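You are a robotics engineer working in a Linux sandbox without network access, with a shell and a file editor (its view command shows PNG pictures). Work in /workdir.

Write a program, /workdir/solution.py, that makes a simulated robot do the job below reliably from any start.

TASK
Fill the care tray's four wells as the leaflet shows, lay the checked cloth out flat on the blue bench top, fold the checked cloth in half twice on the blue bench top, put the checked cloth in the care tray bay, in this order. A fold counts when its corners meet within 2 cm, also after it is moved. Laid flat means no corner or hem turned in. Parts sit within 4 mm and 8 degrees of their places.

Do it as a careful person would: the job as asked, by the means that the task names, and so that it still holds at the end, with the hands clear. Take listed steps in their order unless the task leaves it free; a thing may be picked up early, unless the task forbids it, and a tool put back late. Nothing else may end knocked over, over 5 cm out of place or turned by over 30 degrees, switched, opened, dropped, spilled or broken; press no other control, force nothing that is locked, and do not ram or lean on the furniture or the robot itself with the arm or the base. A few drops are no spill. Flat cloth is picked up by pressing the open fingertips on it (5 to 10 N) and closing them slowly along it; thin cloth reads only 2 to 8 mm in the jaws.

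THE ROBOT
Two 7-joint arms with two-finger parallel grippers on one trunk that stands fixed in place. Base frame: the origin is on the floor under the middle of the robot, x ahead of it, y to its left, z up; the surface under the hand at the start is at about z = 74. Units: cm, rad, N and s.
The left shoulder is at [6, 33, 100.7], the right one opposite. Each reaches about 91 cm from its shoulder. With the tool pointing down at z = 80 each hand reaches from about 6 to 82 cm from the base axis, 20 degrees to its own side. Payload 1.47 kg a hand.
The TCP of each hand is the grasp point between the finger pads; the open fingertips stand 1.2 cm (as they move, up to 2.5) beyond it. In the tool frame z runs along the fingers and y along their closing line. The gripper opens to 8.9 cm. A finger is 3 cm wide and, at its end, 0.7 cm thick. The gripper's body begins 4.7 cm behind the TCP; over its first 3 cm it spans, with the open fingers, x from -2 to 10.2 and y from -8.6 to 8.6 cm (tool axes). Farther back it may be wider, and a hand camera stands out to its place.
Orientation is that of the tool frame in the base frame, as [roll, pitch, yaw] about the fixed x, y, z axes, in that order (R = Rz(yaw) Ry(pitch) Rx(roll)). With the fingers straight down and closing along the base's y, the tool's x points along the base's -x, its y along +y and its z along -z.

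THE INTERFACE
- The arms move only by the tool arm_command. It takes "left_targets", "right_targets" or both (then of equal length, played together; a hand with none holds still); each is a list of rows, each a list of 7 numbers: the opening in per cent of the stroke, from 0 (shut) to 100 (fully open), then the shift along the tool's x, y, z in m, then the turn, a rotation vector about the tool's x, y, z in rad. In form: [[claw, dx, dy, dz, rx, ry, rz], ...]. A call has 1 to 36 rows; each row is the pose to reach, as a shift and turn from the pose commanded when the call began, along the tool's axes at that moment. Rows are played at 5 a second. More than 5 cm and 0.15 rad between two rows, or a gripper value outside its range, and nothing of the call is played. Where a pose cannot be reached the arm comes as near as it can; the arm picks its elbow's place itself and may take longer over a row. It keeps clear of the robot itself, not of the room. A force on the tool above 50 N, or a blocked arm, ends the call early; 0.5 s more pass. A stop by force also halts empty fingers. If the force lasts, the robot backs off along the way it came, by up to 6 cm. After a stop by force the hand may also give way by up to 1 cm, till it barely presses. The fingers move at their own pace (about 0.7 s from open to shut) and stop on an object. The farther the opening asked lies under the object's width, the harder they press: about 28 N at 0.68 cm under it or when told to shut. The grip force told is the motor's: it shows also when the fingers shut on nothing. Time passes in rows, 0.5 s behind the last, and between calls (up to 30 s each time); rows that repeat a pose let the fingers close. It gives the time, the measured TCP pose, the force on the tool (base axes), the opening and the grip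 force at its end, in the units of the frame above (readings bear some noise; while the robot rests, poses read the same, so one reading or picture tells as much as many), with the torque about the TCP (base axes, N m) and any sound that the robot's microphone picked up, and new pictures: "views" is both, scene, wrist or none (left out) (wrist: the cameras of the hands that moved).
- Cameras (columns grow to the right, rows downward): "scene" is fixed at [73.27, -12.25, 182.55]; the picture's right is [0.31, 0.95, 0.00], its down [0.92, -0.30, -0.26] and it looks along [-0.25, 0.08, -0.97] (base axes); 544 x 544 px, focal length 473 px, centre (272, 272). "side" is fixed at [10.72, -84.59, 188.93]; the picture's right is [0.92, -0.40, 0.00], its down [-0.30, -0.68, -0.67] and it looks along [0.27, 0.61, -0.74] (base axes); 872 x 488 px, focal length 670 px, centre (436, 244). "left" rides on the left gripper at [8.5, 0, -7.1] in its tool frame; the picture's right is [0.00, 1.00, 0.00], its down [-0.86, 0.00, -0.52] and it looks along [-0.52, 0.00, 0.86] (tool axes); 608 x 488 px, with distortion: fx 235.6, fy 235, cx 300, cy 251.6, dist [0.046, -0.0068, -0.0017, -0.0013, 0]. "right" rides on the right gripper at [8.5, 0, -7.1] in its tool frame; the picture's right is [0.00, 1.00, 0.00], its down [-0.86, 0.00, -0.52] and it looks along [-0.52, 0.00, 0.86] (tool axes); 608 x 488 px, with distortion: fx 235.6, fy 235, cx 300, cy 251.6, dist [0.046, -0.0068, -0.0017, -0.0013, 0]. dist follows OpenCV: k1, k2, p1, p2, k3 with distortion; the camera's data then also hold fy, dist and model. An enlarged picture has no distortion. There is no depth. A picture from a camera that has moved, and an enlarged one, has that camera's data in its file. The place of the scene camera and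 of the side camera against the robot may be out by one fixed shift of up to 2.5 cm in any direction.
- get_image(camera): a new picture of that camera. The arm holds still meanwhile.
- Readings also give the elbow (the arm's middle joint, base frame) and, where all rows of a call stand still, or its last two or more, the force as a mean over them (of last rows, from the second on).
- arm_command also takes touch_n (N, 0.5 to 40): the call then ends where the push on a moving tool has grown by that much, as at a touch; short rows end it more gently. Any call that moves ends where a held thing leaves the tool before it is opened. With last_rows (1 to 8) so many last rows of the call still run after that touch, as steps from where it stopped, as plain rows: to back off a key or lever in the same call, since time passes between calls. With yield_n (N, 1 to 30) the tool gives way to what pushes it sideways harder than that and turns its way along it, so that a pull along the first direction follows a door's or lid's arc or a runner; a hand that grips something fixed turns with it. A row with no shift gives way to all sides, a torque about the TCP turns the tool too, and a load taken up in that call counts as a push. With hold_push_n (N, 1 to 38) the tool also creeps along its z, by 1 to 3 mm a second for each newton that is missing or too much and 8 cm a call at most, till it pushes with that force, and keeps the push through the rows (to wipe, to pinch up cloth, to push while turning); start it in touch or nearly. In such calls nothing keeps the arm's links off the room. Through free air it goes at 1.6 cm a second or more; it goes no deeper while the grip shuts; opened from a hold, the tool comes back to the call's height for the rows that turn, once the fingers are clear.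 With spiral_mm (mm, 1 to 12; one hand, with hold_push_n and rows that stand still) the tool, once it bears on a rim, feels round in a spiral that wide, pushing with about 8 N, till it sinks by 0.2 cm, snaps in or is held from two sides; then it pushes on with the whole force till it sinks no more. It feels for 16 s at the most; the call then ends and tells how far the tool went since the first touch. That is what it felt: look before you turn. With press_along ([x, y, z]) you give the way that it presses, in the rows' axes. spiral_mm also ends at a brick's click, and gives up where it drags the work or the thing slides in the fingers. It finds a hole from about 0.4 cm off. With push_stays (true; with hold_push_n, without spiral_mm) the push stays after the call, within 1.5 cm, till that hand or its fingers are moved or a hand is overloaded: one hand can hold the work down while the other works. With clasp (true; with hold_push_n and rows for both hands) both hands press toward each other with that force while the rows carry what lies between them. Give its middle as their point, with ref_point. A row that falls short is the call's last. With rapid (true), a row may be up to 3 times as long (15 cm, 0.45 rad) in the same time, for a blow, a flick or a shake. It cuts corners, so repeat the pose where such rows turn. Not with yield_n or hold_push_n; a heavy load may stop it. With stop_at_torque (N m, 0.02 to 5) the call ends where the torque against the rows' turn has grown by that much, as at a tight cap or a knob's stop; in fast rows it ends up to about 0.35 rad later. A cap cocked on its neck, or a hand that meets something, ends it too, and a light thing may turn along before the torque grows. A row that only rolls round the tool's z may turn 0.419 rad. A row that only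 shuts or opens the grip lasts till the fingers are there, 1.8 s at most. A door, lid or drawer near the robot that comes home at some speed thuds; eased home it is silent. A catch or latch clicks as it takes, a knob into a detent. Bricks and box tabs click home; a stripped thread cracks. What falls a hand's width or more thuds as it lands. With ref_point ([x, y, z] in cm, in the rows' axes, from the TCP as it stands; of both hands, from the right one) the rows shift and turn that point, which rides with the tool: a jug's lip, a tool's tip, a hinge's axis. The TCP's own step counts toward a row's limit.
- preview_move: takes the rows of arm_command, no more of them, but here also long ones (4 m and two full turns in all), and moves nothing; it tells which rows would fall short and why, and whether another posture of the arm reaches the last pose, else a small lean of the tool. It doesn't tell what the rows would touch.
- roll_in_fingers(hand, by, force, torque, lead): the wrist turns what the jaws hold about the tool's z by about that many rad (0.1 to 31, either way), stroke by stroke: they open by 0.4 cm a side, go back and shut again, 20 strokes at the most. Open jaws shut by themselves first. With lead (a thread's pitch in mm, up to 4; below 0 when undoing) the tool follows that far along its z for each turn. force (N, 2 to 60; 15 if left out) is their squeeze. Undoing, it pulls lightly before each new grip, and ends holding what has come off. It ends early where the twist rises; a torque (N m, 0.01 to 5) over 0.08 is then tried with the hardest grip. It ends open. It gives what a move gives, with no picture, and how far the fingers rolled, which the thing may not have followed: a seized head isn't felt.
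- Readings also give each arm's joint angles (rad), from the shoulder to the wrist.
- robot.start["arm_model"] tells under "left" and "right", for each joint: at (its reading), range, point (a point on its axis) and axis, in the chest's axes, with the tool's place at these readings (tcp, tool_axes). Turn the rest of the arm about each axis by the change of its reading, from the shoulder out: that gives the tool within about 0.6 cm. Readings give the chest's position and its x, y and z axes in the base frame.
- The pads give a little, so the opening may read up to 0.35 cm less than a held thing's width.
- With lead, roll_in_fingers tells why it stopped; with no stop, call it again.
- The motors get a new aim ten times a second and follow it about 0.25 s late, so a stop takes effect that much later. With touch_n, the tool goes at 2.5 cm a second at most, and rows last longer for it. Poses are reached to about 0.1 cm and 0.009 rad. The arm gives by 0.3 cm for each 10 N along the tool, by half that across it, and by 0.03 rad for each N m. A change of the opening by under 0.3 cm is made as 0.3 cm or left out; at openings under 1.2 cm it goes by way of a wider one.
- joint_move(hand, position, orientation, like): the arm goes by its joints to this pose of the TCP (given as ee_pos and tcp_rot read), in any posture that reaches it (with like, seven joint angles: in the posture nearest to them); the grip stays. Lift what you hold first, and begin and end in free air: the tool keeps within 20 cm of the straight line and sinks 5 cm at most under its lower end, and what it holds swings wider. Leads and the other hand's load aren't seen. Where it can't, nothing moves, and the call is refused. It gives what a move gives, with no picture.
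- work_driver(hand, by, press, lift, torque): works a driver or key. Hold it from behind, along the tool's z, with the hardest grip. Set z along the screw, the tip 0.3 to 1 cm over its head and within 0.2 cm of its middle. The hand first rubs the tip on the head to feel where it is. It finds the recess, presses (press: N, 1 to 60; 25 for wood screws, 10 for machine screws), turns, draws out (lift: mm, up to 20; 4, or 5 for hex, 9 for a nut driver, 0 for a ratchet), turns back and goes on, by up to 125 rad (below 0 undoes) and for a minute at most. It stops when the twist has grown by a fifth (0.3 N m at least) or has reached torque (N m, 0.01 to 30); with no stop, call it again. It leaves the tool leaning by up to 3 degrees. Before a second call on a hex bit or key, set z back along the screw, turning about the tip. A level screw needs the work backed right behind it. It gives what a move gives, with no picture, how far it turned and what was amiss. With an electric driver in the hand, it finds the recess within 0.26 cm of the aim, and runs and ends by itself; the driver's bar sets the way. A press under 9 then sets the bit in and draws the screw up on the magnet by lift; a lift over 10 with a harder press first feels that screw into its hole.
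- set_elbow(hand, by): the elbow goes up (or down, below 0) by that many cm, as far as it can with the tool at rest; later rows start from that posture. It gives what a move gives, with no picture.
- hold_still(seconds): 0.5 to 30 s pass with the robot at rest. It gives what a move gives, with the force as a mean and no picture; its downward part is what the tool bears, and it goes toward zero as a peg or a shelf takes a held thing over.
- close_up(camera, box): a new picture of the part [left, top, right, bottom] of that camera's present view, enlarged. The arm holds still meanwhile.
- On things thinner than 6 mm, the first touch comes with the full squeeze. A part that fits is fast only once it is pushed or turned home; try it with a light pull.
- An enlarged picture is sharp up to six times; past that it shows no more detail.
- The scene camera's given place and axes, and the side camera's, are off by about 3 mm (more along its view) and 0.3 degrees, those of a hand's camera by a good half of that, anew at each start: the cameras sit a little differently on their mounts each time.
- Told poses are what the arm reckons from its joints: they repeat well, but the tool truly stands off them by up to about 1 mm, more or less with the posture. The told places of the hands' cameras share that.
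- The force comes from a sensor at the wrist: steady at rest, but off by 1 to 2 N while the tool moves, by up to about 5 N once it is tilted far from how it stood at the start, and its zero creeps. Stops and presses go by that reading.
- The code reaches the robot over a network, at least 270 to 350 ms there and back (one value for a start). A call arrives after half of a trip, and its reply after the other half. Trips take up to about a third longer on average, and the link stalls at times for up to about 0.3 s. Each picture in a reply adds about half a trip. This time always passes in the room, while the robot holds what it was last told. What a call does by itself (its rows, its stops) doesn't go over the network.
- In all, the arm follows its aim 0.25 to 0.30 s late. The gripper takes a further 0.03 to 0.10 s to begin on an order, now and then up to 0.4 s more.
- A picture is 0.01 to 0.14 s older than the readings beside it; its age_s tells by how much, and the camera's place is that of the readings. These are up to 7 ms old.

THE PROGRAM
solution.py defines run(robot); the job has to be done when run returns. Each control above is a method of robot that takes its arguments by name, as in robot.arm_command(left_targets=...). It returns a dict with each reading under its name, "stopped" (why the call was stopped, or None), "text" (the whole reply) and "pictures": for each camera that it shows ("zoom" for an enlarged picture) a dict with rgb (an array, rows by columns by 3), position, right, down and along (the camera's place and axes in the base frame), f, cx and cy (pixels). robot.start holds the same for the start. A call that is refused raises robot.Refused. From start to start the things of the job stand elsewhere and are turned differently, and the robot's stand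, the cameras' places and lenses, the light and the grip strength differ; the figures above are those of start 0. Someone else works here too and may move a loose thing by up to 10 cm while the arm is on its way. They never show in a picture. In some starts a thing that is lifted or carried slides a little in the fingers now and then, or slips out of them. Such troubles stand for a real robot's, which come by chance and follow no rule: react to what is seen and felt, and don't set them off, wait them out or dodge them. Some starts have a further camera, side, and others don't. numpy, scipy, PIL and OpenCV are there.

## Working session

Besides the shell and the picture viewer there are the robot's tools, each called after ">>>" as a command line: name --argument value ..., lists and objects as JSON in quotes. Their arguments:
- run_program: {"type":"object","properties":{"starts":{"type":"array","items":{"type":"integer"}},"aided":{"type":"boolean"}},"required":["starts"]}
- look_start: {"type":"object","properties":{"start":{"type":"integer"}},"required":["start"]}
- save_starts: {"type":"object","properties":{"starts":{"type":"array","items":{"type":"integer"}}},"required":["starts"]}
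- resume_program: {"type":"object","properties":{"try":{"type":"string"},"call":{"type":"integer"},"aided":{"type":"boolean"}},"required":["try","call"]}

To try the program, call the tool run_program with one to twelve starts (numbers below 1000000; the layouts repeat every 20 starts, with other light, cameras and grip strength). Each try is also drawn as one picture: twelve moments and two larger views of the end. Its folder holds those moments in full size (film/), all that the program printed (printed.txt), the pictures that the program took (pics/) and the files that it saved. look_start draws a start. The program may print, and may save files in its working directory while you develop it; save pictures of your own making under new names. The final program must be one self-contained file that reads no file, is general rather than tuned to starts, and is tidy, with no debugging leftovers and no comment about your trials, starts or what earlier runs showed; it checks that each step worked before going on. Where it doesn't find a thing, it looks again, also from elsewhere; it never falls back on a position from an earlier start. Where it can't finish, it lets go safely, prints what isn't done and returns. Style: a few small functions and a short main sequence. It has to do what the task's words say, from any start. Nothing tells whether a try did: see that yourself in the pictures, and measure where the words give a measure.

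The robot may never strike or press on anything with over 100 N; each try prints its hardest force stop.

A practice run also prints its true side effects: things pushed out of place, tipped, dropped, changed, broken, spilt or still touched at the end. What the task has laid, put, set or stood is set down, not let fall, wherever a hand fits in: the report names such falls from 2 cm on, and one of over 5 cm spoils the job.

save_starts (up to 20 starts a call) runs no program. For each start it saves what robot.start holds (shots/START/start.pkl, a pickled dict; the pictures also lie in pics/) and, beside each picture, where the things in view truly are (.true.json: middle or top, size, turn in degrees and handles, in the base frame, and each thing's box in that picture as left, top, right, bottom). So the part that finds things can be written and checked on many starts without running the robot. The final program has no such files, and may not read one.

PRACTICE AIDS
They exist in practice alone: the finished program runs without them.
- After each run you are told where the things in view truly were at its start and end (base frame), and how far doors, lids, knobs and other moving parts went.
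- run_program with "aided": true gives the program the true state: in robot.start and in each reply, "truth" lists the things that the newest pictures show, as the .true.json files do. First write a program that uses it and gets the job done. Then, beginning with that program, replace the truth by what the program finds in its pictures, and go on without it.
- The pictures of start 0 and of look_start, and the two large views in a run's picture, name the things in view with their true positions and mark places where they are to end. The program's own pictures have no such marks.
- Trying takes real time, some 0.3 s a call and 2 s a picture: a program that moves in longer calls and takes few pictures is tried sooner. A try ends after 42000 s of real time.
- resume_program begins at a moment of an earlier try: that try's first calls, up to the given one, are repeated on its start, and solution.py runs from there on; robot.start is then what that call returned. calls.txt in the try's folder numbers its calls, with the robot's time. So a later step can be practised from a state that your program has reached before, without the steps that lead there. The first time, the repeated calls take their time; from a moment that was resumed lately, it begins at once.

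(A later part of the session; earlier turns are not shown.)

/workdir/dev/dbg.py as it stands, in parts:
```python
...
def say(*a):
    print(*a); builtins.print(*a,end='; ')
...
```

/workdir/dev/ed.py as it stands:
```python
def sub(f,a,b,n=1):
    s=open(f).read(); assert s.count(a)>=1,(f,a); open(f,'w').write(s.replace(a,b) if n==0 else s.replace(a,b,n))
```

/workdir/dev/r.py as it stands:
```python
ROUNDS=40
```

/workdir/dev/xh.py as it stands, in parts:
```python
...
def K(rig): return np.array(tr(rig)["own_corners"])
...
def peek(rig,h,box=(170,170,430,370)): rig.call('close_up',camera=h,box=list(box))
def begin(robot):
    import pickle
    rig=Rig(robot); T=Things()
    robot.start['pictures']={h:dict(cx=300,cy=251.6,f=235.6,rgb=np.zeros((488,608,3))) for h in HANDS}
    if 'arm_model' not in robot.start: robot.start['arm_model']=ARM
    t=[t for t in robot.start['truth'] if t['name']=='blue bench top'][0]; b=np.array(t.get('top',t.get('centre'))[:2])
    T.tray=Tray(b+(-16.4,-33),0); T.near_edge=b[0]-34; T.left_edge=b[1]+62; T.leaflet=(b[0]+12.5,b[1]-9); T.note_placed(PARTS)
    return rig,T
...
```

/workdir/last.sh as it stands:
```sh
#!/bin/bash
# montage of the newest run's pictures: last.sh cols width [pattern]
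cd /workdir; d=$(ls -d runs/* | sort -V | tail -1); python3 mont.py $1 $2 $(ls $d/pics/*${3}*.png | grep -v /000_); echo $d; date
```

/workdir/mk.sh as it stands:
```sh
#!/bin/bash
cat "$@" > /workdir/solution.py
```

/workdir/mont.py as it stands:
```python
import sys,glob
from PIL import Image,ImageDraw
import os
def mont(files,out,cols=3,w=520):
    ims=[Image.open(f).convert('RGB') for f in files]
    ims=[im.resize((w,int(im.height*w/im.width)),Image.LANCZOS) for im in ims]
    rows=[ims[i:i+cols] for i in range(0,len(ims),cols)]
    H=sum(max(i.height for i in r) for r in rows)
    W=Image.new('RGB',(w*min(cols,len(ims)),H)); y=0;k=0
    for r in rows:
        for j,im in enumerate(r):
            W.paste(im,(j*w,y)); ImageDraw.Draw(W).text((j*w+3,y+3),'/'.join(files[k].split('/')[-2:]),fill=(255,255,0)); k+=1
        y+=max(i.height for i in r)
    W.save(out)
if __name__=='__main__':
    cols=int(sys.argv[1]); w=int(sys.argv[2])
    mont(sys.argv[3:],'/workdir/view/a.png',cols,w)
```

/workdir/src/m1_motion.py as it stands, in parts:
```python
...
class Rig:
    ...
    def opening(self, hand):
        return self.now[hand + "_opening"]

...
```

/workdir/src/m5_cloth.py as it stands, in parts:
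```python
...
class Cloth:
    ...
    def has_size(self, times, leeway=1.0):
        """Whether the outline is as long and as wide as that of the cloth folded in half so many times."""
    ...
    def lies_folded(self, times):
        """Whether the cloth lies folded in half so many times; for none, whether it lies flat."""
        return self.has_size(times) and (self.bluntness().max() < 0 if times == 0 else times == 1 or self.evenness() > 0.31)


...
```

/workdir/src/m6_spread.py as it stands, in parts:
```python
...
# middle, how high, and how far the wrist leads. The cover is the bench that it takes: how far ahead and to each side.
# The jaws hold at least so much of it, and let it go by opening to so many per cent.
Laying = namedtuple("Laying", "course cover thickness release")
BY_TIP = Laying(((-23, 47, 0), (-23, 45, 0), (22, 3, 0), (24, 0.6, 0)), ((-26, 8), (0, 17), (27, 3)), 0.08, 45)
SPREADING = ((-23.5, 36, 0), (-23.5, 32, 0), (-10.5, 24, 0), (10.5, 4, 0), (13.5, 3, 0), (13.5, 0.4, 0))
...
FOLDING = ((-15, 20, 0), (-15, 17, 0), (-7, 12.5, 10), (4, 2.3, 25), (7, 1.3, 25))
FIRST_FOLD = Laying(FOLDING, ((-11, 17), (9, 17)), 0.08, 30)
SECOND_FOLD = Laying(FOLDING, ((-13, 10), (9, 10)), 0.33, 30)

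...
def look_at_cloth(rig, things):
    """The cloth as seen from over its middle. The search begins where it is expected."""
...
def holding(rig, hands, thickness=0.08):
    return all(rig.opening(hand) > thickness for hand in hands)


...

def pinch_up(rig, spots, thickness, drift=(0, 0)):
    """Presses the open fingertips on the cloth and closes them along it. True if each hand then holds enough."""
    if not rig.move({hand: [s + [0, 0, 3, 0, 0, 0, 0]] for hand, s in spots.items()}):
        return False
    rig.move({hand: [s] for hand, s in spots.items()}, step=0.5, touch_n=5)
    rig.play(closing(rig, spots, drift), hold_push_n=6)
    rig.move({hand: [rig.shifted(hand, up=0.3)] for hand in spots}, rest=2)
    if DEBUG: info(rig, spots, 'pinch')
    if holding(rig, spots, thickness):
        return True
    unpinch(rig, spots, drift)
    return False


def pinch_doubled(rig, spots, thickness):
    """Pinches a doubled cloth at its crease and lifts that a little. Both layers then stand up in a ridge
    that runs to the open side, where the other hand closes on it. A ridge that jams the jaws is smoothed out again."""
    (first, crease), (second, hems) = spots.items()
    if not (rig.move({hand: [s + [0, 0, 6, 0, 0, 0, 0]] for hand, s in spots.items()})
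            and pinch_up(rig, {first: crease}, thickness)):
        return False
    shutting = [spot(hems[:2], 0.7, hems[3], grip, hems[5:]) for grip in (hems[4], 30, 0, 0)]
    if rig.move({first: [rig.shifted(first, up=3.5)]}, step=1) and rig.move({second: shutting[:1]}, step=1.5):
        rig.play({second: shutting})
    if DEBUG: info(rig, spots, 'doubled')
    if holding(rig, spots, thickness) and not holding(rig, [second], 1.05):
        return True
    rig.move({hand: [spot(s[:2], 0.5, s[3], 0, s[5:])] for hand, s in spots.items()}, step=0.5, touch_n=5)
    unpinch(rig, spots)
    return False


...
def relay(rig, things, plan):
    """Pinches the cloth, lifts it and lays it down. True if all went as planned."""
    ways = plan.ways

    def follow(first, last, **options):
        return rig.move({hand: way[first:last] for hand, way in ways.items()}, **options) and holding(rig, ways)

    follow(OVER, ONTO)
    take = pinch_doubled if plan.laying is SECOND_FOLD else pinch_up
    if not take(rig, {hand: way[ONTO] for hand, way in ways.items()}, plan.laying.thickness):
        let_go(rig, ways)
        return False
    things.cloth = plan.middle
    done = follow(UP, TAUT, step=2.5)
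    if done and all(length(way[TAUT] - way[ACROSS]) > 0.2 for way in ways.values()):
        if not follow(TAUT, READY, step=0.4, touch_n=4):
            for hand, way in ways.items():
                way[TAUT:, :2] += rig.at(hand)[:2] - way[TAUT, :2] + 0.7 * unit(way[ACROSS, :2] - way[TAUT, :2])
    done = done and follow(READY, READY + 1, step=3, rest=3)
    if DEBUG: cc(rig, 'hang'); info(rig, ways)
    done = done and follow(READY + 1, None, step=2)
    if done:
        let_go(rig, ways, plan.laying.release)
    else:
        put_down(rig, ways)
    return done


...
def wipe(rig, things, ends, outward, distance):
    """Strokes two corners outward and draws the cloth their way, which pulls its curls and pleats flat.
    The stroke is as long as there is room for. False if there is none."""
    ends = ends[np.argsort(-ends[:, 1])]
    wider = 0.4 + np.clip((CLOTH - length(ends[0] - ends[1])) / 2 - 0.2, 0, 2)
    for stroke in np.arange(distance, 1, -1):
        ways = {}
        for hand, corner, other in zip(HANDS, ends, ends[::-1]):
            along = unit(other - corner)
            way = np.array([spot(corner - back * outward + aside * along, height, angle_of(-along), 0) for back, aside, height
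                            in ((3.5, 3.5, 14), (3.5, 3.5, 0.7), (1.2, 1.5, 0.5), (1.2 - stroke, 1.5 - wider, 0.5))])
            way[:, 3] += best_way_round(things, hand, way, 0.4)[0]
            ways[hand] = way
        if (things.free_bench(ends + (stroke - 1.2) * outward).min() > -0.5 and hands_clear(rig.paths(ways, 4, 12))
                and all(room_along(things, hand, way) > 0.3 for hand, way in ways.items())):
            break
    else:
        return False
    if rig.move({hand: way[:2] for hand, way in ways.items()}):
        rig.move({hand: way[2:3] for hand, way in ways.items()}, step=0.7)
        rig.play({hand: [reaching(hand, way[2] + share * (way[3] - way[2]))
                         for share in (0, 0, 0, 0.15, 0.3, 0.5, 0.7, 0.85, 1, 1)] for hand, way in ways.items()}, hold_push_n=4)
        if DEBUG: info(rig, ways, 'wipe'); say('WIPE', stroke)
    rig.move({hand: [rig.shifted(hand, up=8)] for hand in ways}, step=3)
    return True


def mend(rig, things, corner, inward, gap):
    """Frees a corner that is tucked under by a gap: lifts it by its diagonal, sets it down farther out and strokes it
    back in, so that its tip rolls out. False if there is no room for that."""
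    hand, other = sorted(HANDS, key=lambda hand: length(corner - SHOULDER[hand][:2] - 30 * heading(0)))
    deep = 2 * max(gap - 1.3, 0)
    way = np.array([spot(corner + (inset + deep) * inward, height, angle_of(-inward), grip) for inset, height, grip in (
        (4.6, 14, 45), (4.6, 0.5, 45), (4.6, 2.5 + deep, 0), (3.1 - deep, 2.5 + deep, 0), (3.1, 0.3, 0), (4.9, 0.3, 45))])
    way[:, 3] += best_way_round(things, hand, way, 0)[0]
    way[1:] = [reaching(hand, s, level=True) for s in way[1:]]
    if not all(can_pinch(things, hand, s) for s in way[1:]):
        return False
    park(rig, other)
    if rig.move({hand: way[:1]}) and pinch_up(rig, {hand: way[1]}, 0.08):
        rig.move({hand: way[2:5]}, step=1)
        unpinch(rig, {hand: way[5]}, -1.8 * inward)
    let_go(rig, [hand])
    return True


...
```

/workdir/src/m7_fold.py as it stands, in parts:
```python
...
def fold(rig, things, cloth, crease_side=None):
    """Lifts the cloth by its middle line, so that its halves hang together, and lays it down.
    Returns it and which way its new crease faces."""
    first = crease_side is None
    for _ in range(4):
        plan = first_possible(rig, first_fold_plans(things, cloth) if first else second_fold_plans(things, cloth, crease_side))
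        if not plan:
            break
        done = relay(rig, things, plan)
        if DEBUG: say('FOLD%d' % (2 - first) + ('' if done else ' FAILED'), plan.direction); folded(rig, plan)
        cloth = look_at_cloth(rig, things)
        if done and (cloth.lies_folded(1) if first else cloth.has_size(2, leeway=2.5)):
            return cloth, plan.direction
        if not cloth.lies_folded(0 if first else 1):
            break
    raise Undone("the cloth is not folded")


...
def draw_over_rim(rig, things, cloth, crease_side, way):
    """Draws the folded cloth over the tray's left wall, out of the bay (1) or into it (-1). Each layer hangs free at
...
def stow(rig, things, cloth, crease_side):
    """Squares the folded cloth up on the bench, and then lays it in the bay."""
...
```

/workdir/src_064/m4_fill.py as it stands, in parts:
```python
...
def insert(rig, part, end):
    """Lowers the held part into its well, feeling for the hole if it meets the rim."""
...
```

View /workdir/view/a.png

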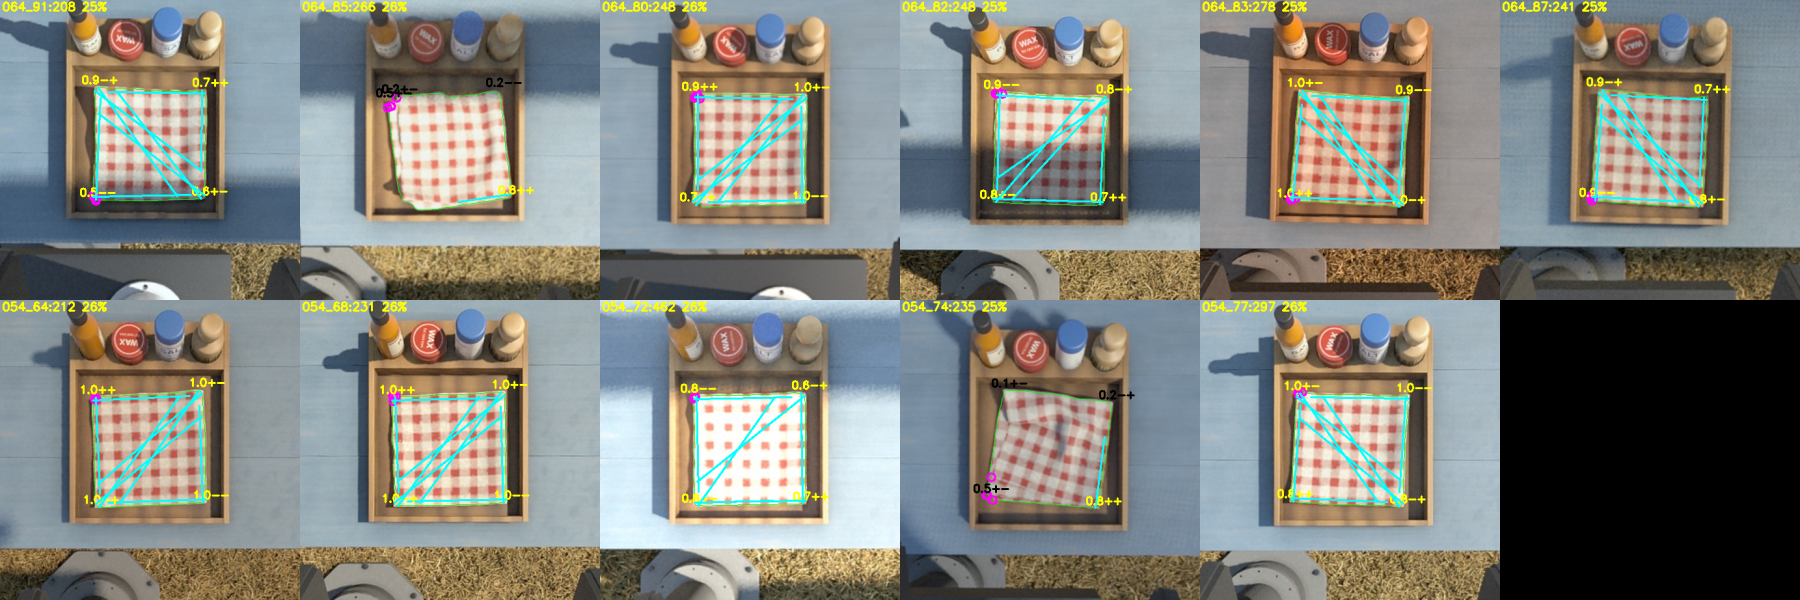

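```bash
cd /workdir && cat > dev/x20.py <<'E'
_pu=pinch_up
def pinch_up(rig,spots,th,drift=(0,0)):
    ok=_pu(rig,spots,th,drift)
    if th==0.3: say('scoop',rig.opening('right')); ok and peek(rig,'right',(200,170,400,340))
    return ok
def run(robot):
    rig,T=begin(robot); T.cloth=K(rig)[:,:2].mean(0)
    cloth=look_at_cloth(rig,T)
    try:
        cloth,side=fold(rig,T,cloth,240)
        stow(rig,T,cloth,side); say('STOWED')
        draw_over_rim(rig,T,look_at_cloth(rig,T),270,1); look_at_cloth(rig,T)
    except Undone as u: say(u)
E
./mk.sh src/m[0-7]*.py dev/dbg.py dev/r.py dev/xh.py dev/x20.py
```

```text
(no output)
```

>>> resume_program --try "064_start91" --call 171 --aided true

```text
start 91: the program ran to its end; ended at 472 s after 21 calls; force stops 0; side effects: none; picture: runs/073_start91/film.png
truly, at the start (base frame, cm): flax oil bottle middle [58.4, -43.7, 78.9], turned -39.0 degrees; wax tin middle [50.7, -7.1, 75.7], turned 80.0 degrees; scouring salt jar middle [59.1, -36.5, 77.5], turned -49.0 degrees; pot brush middle [57.6, -21.6, 77.5], turned 89.0 degrees; checked cloth middle [41.1, 31.4, 75.7], its own corners [[36.4, 34.2, 74.1], [30.5, 27.9, 74.7], [46.6, 33.7, 75.7], [49.1, 41.2, 74.4]], 26% lying open; blue bench top top [53.0, 0.0, 74.0], turned -90.0 degrees; care tray bay top [33.5, -33.0, 74.6], turned -90.0 degrees; care tray middle [36.6, -33.0, 75.4], turned -90.0 degrees; leaflet middle [75.5, -29.0, 87.3], turned -90.0 degrees
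truly, at the end (base frame, cm): flax oil bottle middle [47.5, -24.8, 80.3], turned -37.0 degrees; wax tin middle [47.4, -30.3, 77.1], turned 80.0 degrees; scouring salt jar middle [47.5, -35.9, 78.9], turned -45.0 degrees; pot brush middle [47.5, -41.3, 78.9], turned 77.0 degrees; checked cloth middle [45.9, 8.5, 74.3], its own corners [[34.1, 22.6, 74.1], [64.1, 6.9, 74.1], [64.5, 6.9, 74.3], [35.2, 23.5, 74.2]], 50% lying open; blue bench top top [53.0, 0.0, 74.0], turned -90.0 degrees; care tray bay top [33.5, -33.0, 74.6], turned -90.0 degrees
4: 51% (1.4) FOLD2 FAILED 195; 21: 51% (1.4) the cloth is not folded;
```

```bash
cd /workdir && ./last.sh 5 380; grep -E "hang t|LOOK|STOP|SHORT" runs/073_start91/log.txt | cut -c1-250
```

```text
runs/073_start91
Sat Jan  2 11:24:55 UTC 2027
LOOK call 4 t 424.7 area 51.5 true 0.52 [[34.7, 23.6, 74.1], [64.7, 7.9, 74.1], [65.1, 7.9, 74.3], [35.7, 24.6, 74.2]] sides [16.7 33.6 17.  34.2] gaps [0.2 0.1 0.4 0.7] mism 1.4 34.2 blunt [-0.8 -1.1 -0.7 -0.2] even 0.44
LOOK call 21 t 470.8 area 50.5 true 0.5 [[34.1, 22.6, 74.1], [64.1, 6.9, 74.1], [64.5, 6.9, 74.3], [35.2, 23.5, 74.2]] sides [16.8 31.9 17.2 34.3] gaps [0.2 0.1 0.9 1.1] mism 1.4 34.2 blunt [-0.9 -0.8 -0.2  0.2] even 0.25
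```

View /workdir/view/a.png

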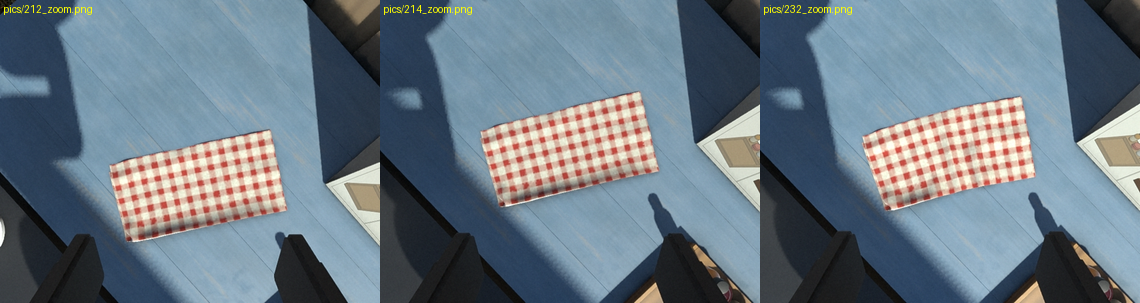

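```bash
cd /workdir && grep -vE "preview" runs/073_start91/log.txt | cut -c1-170; grep -E "pinch|doubled" runs/072_start91/log.txt | cut -c1-150
```

```text
LOOK call 4 t 424.7 area 51.5 true 0.52 [[34.7, 23.6, 74.1], [64.7, 7.9, 74.1], [65.1, 7.9, 74.3], [35.7, 24.6, 74.2]] sides [16.7 33.6 17.  34.2] gaps [0.2 0.1 0.4 0.7] 
  plan merit 0.2 [48.  9.] 195 {'right': [[43.0, 4.0, 241.0], [64.0, 7.0, 285.0], [43.0, 1.0, 285.0]], 'left': [[49.0, 15.0, 61.0], [61.0, 19.0, 105.0], [40.0, 13.0, 105.
   pinch right [43.2, 3.9, 0.3, -119.2, 0.0, 0.1, -0.2] F [0.6, 0.8, 2.3] open 0.32 ff 28.1 q [0.6, 0.5, 0.2, 2.0, -0.2, 0.6, 3.0]
FOLD2 FAILED 195
  FOLDED ahead/side/z [[9.9, -16.7, 0.1], [-15.0, 6.2, 0.1], [-15.4, 6.3, 0.3], [8.6, -17.3, 0.2]]
LOOK call 21 t 470.8 area 50.5 true 0.5 [[34.1, 22.6, 74.1], [64.1, 6.9, 74.1], [64.5, 6.9, 74.3], [35.2, 23.5, 74.2]] sides [16.8 31.9 17.2 34.3] gaps [0.2 0.1 0.9 1.1] 
the cloth is not folded
   pinch right [43.4, 3.7, 0.2, -118.9, 0.0, 0.1, 0.4] F [0.3, 1.1, 2.1] open 0.4 ff 28.1 q [0.5, 0.5, 0.3, 2.0, -0.2, 0.6, 3.0]
   doubled right [43.4, 3.6, 3.7, -118.9, 0.0, 0.1, 0.3] F [0.0, 0.2, -0.5] open 0.4 ff 27.7 q [0.5, 0.4, 0.3, 2.0, -0.2, 0.7, 3.0]
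   doubled left [49.4, 14.3, 0.7, 60.7, 0.0, 0.1, 0.1] F [0.5, 0.1, 1.4] open 0.67 ff 3.3 q [-0.2, 0.4, 0.6, 2.2, -0.4, 0.6, 1.8]
   pinch right [41.9, 7.7, 1.0, -69.0, 0.0, 4.7, 2.1] F [0.5, 0.9, 4.8] open 0.61 ff 15.5 q [0.7, 0.5, 0.2, 2.0, -0.2, 0.6, 2.2]
   pinch right [34.1, -4.9, 0.3, 1.6, 0.0, 0.3, -5.1] F [0.1, 1.3, 1.1] open 0.29 ff 28.1 q [0.4, 0.2, 0.4, 2.5, -0.3, 0.6, 1.0]
```

```bash
cd /workdir && python3 - <<'E'
import sys; sys.path.insert(0,'dev')
from ed import sub
f='src/m6_spread.py'
sub(f,"and pinch_up(rig, {first: crease}, thickness)):","and pinch_up(rig, {first: crease})):")
sub(f,"if holding(rig, spots, thickness) and not holding(rig, [second], 1.05):","if holding(rig, [first]) and 0.33 < rig.opening(second) < 1.05:")
sub(f,"def pinch_doubled(rig, spots, thickness):","def pinch_doubled(rig, spots):")
sub(f,"def pinch_up(rig, spots, thickness, drift=(0, 0)):","def pinch_up(rig, spots, thickness=0.08, drift=(0, 0)):")
sub(f,"for hand, way in ways.items()}, plan.laying.thickness):","for hand, way in ways.items()}):")
sub(f,"pinch_up(rig, {hand: way[1]}, 0.08)","pinch_up(rig, {hand: way[1]})")
sub(f,'"course cover thickness release"','"course cover release"')
sub(f,"# The jaws hold at least so much of it, and let it go by opening to so many per cent.","# The jaws let it go by opening to so many per cent.")
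sub(f,", 0.08, 45)",", 45)",0); sub(f,", 0.08, 30)",", 30)"); sub(f,", 0.33, 30)",", 30)")
sub('src/m7_fold.py',"if not cloth.lies_folded(0 if first else 1):","if not (cloth.lies_folded(0) if first else cloth.has_size(1, leeway=2)):")
sub('dev/x20.py',"def pinch_up(rig,spots,th,","def pinch_up(rig,spots,th=0.08,")
E
grep -n "Laying(" src/m6*; ./mk.sh src/m[0-7]*.py dev/dbg.py dev/r.py dev/xh.py dev/x20.py
```

```text
18:BY_TIP = Laying(((-23, 47, 0), (-23, 45, 0), (22, 3, 0), (24, 0.6, 0)), ((-26, 8), (0, 17), (27, 3)), 45)
20:BY_EDGE = Laying(SPREADING, ((-17, 15), (0, 22), (17, 17)), 45)
21:BY_HEM = Laying(SPREADING, ((-22, 17), (0, 20), (17, 17)), 45)
23:FIRST_FOLD = Laying(FOLDING, ((-11, 17), (9, 17)), 30)
24:SECOND_FOLD = Laying(FOLDING, ((-13, 10), (9, 10)), 30)
```

>>> resume_program --try "064_start91" --call 171 --aided true

```text
start 91: the program ran to its end; ended at 728 s after 135 calls; force stops 0; side effects: none; picture: runs/074_start91/film.png
truly, at the start (base frame, cm): flax oil bottle middle [58.4, -43.7, 78.9], turned -39.0 degrees; wax tin middle [50.7, -7.1, 75.7], turned 80.0 degrees; scouring salt jar middle [59.1, -36.5, 77.5], turned -49.0 degrees; pot brush middle [57.6, -21.6, 77.5], turned 89.0 degrees; checked cloth middle [41.1, 31.4, 75.7], its own corners [[36.4, 34.2, 74.1], [30.5, 27.9, 74.7], [46.6, 33.7, 75.7], [49.1, 41.2, 74.4]], 26% lying open; blue bench top top [53.0, 0.0, 74.0], turned -90.0 degrees; care tray bay top [33.5, -33.0, 74.6], turned -90.0 degrees; care tray middle [36.6, -33.0, 75.4], turned -90.0 degrees; leaflet middle [75.5, -29.0, 87.3], turned -90.0 degrees
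truly, at the end (base frame, cm): flax oil bottle middle [47.5, -24.8, 80.3], turned -37.0 degrees; wax tin middle [47.4, -30.3, 77.1], turned 80.0 degrees; scouring salt jar middle [47.5, -35.9, 78.9], turned -45.0 degrees; pot brush middle [47.5, -41.3, 78.9], turned 77.0 degrees; checked cloth middle [34.3, -12.7, 74.8], its own corners [[30.6, -21.4, 74.3], [27.4, -21.3, 74.1], [29.9, -19.6, 75.0], [28.0, -20.6, 75.1]], 25% lying open; blue bench top top [53.0, 0.0, 74.0], turned -90.0 degrees; care tray bay top [33.5, -33.0, 74.6], turned -90.0 degrees; care tray middle [36.6, -33.0, 75.4], turned -90.0 degrees
4: 51% (1.4) FOLD2 195; 26: 28% scoop 0.35; OUT 0.32; 43: 26% (4.0) scoop 0.35; OUT 0.35; 60: 26% (5.0) scoop 4.77; OUT FAILED 4.77; 75: 26% (5.0) scoop 4.83; OUT FAILED 4.83; 90: 26% (4.6) scoop 4.77; OUT FAILED 4.77; 105: 26% (4.1) scoop 4.83; OUT FAILED 4.83; 120: 26% (3.6) scoop 4.83; OUT FAILED 4.83; 135: 25% (3.2) the cloth does not lie folded in the bay;
```

```bash
cd /workdir && ./last.sh 5 380; grep -E "hang t|LOOK|STOP|SHORT|doubled" runs/074_start91/log.txt | cut -c1-250
```

```text
runs/074_start91
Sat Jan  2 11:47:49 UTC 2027
LOOK call 4 t 424.6 area 51.4 true 0.52 [[34.7, 23.6, 74.1], [64.7, 7.9, 74.1], [65.1, 7.9, 74.3], [35.7, 24.6, 74.2]] sides [16.7 33.6 17.  34.2] gaps [0.2 0.1 0.4 0.8] mism 1.4 34.2 blunt [-0.8 -1.  -0.7 -0.1] even 0.44
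   doubled right [43.2, 3.7, 3.6, -119.3, 0.0, 0.0, -0.4] F [-0.2, 0.1, -0.6] open 0.35 ff 27.8 q [0.6, 0.4, 0.2, 2.0, -0.2, 0.7, 3.0]
   doubled left [49.3, 14.6, 0.7, 60.6, 0.0, -0.1, 0.0] F [0.4, -0.1, 0.3] open 0.4 ff 28.0 q [-0.2, 0.4, 0.6, 2.2, -0.4, 0.6, 1.8]
   hang t 468.3 corners [[59.6, 17.8, 74.1], [61.8, 21.4, 78.0], [62.2, 21.1, 77.7], [58.7, 21.0, 78.1]] open 0.08 top 93.9
LOOK call 26 t 492.8 area 27.8 true 0.28 [[55.4, 17.0, 74.1], [51.0, 19.4, 74.1], [51.5, 19.7, 74.2], [48.9, 19.4, 74.1]] sides [19.  16.8 17.  17.4] gaps [0.8 0.2 1.3 1.8] mism 5.0 6.9 blunt [-0.3 -0.8  0.9  1.1] even 0.39
   hang t 519.8 corners [[27.9, -30.3, 76.4], [25.7, -28.4, 79.8], [25.6, -26.6, 79.7], [26.8, -33.1, 79.5]] open 0.09 top 95.1
LOOK call 43 t 534.3 area 26.2 true 0.26 [[27.2, -19.0, 74.6], [28.8, -15.0, 74.1], [31.2, -15.3, 74.1], [24.3, -16.2, 74.2]] sides [17.7 17.2 18.1 15.5] gaps [2.4 0.3 0.3 1.4] mism 4.0 7.0 blunt [ 2.  -0.9 -0.7  1.1] even 0.37
   hang t 559.5 corners [[28.5, -33.1, 77.1], [27.5, -29.3, 79.2], [27.2, -27.8, 78.7], [25.6, -32.6, 80.6]] open 0.09 top 96.0
LOOK call 60 t 572.9 area 26.1 true 0.26 [[28.5, -19.5, 75.1], [24.8, -16.2, 74.1], [27.6, -15.8, 74.8], [25.1, -16.6, 74.7]] sides [15.8 17.7 17.3 17.9] gaps [0.6 3.  0.5 1. ] mism 4.5 5.0 blunt [-0.1  1.9 -0.5  0.1] even 0.32
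   hang t 593.9 corners [[29.6, -20.7, 74.8], [25.7, -17.6, 74.1], [28.3, -16.7, 75.0], [26.0, -17.5, 75.1]] open 0.26 top 76.6
LOOK call 75 t 602.6 area 26.0 true 0.26 [[29.6, -20.7, 74.8], [25.7, -17.6, 74.1], [28.3, -16.7, 75.0], [26.0, -17.5, 75.1]] sides [15.5 17.9 17.5 17.5] gaps [0.5 3.1 0.4 1.1] mism 4.8 5.0 blunt [-0.1  2.1 -0.5  0.3] even 0.28
   hang t 624.4 corners [[30.2, -21.4, 74.7], [26.3, -19.0, 74.1], [28.9, -17.8, 75.0], [26.7, -18.5, 75.0]] open 0.27 top 76.5
LOOK call 90 t 634.2 area 26.3 true 0.27 [[30.2, -21.4, 74.7], [26.3, -19.0, 74.1], [28.9, -17.8, 75.0], [26.7, -18.5, 75.0]] sides [15.6 18.2 17.6 17.5] gaps [0.3 3.3 0.5 1.4] mism 4.5 4.6 blunt [-0.4  2.6 -0.5  0.7] even 0.30
   hang t 655.8 corners [[30.6, -21.4, 74.1], [26.8, -19.9, 74.1], [29.3, -18.4, 75.1], [27.4, -19.2, 75.4]] open 0.26 top 76.6
LOOK call 105 t 665.5 area 26.4 true 0.26 [[30.6, -21.4, 74.1], [26.8, -19.9, 74.1], [29.3, -18.4, 75.1], [27.4, -19.2, 75.4]] sides [15.9 17.3 17.9 17.6] gaps [0.5 2.4 0.8 1.2] mism 3.9 4.1 blunt [-0.3  1.9 -0.2  0.4] even 0.35
   hang t 688.2 corners [[30.6, -21.4, 74.1], [27.1, -20.8, 74.1], [29.6, -19.1, 75.0], [27.8, -20.1, 75.2]] open 0.26 top 76.6
LOOK call 120 t 697.0 area 25.9 true 0.26 [[30.6, -21.4, 74.1], [27.1, -20.8, 74.1], [29.6, -19.1, 75.0], [27.8, -20.1, 75.2]] sides [16.2 16.4 17.4 17.7] gaps [0.5 1.6 1.  1.2] mism 3.1 3.6 blunt [-0.3  0.7  0.1  0.6] even 0.37
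   hang t 718.0 corners [[30.6, -21.4, 74.3], [27.4, -21.3, 74.1], [29.9, -19.6, 75.0], [28.0, -20.6, 75.1]] open 0.25 top 76.7
LOOK call 135 t 727.0 area 25.2 true 0.25 [[30.6, -21.4, 74.3], [27.4, -21.3, 74.1], [29.9, -19.6, 75.0], [28.0, -20.6, 75.1]] sides [15.8 15.9 18.  17.1] gaps [0.6 0.8 1.3 0.7] mism 3.0 3.2 blunt [-0.3 -0.3  0.2  0.1] even 0.37
```

View /workdir/view/a.png

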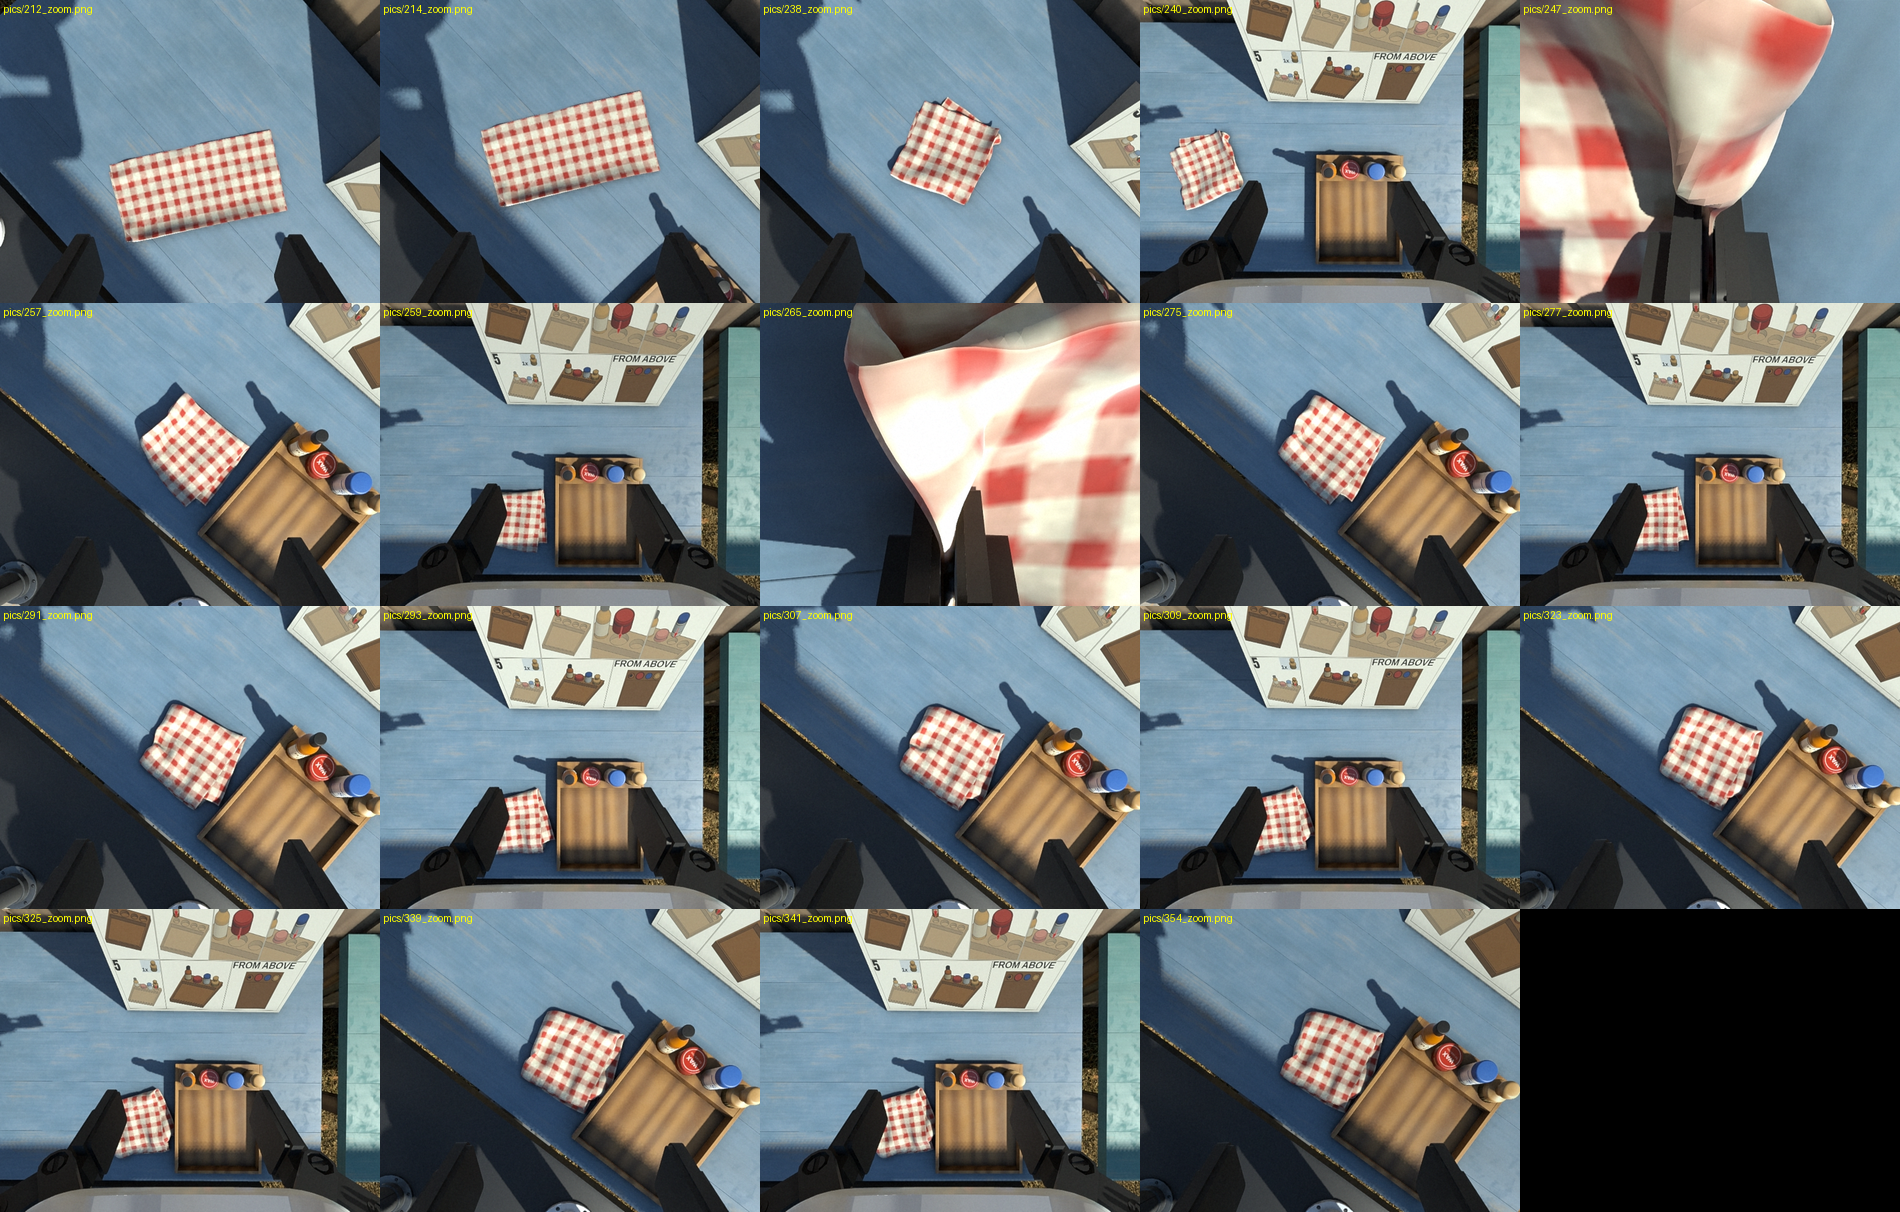

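```bash
cd /workdir; grep -E "pinch" runs/074_start91/log.txt | sed -E 's/ q \[.*//' | cut -c1-130; for s in 80 81 82 83 84 85 86 87 88 89 90 91; do echo -n "$s: "; grep -E "^   (pinch|doubled)|^FOLD|^STOW" runs/064_start$s/log.txt | sed -E 's/^   (p|d).* open ([0-9.]+) ff ([0-9]+).*/\1\2/; s/^(FOLD.|STOW).*/\1/' | tr '\n' ' ' | cut -c1-420; echo; done
```

```text
   pinch right [43.2, 3.8, 0.3, -119.3, 0.0, 0.1, -0.3] F [0.5, 1.0, 2.2] open 0.35 ff 27.9
   pinch right [41.5, 7.7, 0.6, -73.8, 0.0, 5.4, 1.6] F [0.3, 1.7, 3.7] open 0.35 ff 28.0
   pinch right [34.0, -3.8, 0.4, -2.6, 0.0, -0.4, -4.9] F [0.5, 1.2, 1.3] open 0.35 ff 28.2
   pinch right [33.3, -3.2, 0.3, 2.3, 0.0, 0.3, -5.3] F [0.1, 1.1, 1.7] open 0.29 ff 9.2
   pinch right [33.2, -4.1, 0.5, 7.1, 0.0, 1.2, -5.1] F [0.9, 1.1, 2.5] open 0.29 ff 28.3
   pinch right [33.0, -4.8, 0.4, 9.4, 0.0, 0.7, -4.4] F [0.2, 1.3, 2.3] open 0.24 ff 28.0
   pinch right [32.9, -5.7, 0.3, 12.6, 0.0, 1.3, -4.7] F [0.3, 0.8, 2.0] open 0.24 ff 8.3
   pinch right [33.4, -6.8, 0.3, 12.0, 0.0, 1.0, -5.0] F [0.4, 1.3, 0.9] open 0.29 ff 5.2
80: p0.39 p0.24 p0.24 p0.24 p0.24 p0.24 p0.24 FOLD1 p0.39 d0.39 d0.48 FOLD2 p0.63 STOW 

81: p0.54 p0.65 p0.0 p0.31 p0.95 p0.24 p0.24 p0.31 p0.24 p0.24 p0.24 FOLD1 p0.44 d0.44 d1.29 FOLD2 p0.2 p0.24 p0.0 p0.75 p0.24 p0.54 p0.41 p0.61 p0.31 p0.24 p0.24 p0.24 p0.24 p0.24 p0.24 FOLD1 p0.44 d0.44 d1.22 FOLD2 p0.24 p0.68 p0.27 p0.48 p0.24 p0.07 p0.48 p0.41 p0.24 

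82: p0.24 p0.36 p0.71 p0.56 p0.24 p0.24 p0.41 p0.28 p0.24 p0.24 FOLD1 p0.6 d0.6 d0.64 FOLD2 p0.56 STOW 

83: p0.36 p0.11 p0.72 p0.25 p0.68 p0.25 p0.36 p0.25 p0.25 p0.25 FOLD1 p0.47 d0.47 d0.76 FOLD2 p0.61 STOW 

84: p0.43 p0.31 p0.53 p0.55 p0.41 p0.24 p0.0 p0.24 p0.36 p0.24 p0.36 p0.24 p0.24 FOLD1 p0.55 d0.53 d0.77 FOLD2 p0.41 p0.0 p0.36 p0.36 p0.55 p0.29 p0.29 p0.19 p0.0 p0.0 p0.24 p0.31 p0.29 p0.24 p0.36 p0.36 p0.31 p0.31 FOLD1 p0.43 d0.43 d0.43 FOLD2 

85: p0.25 p1.01 p0.29 p0.25 p0.25 p0.22 p0.25 p0.25 FOLD1 p0.76 d0.76 d0.58 FOLD2 p0.47 STOW 

86: p1.05 p0.35 p0.2 p0.35 p0.31 p0.51 p0.39 p0.31 p0.66 p0.27 p0.27 p0.43 p0.43 p0.43 p0.47 p0.55 p0.43 p0.47 p1.17 p0.35 p0.2 p0.23 p0.23 p0.23 p0.27 FOLD1 p0.31 FOLD2 p0.47 d0.47 d0.66 FOLD2 p0.66 p0.62 p0.43 p0.47 p0.2 p0.23 p0.55 p0.2 p0.23 p0.43 p1.25 p0.23 p0.43 

87: p1.2 p0.68 p0.28 p0.24 p0.2 p0.24 p0.0 p0.24 p0.24 p0.24 p0.24 FOLD1 p0.44 d0.44 d0.68 FOLD2 p0.48 STOW 

88: p0.35 p0.55 p0.28 p0.25 p0.25 p0.25 p0.6 p0.25 p0.25 p0.25 p0.25 p0.33 p0.28 p0.4 p0.25 p0.68 p0.25 p0.25 p0.25 p0.25 p0.28 p0.35 p0.25 p0.75 p0.25 p0.25 p0.25 p0.6 

89: p0.44 p0.29 p0.23 p0.23 p0.23 p0.23 p0.23 FOLD1 p0.65 d0.65 d0.68 FOLD2 p0.23 p0.0 p0.29 p0.36 p0.31 p0.29 p0.29 p0.31 p0.16 p0.21 p0.29 p0.23 p0.23 p0.23 FOLD1 p0.44 p0.73 p0.23 p0.44 p0.44 p0.65 p0.21 p0.23 p0.23 p0.29 p0.47 p0.57 p0.31 p0.31 

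90: p1.17 p0.81 p0.29 p0.31 p0.23 p0.65 p0.29 p0.29 p0.23 p0.39 p0.23 p0.0 p0.23 p0.39 p0.57 p0.29 p0.31 p0.29 p0.44 p0.36 p0.44 p0.57 p0.47 p0.39 p0.68 p0.31 p0.29 p0.52 p0.23 p0.39 p0.23 p0.23 p0.23 p0.23 p0.23 p0.23 FOLD1 p0.52 d0.52 d0.6 FOLD2 p0.57 STOW 

91: p0.51 p0.24 p0.51 p0.24 p0.29 p0.24 p0.24 FOLD1 p0.45 d0.45 d0.45 FOLD2 p0.64 STOW p0.48 p0.83 p0.45 p0.24 p0.72 p0.24 p0.4 p0.24 p0.24 p0.16 p0.24 p0.24 p0.24 p0.24 
```

```bash
cd /workdir; sed -n '168,175p;205,215p' runs/072_start91/calls.txt; wc -l runs/072_start91/calls.txt
```

```text
168 414.3 s arm_command
169 415.8 s arm_command
170 418.5 s joint_move
171 419.6 s arm_command
172 421.8 s joint_move
173 422.1 s close_up
174 424.7 s joint_move
175 425.0 s close_up
205 517.9 s arm_command
206 519.6 s arm_command
207 521.5 s arm_command
208 522.8 s arm_command
209 525.6 s joint_move
210 527.3 s arm_command
211 527.7 s close_up
212 531.1 s arm_command
213 532.6 s arm_command
214 534.9 s arm_command
215 538.5 s arm_command
226 runs/072_start91/calls.txt
```

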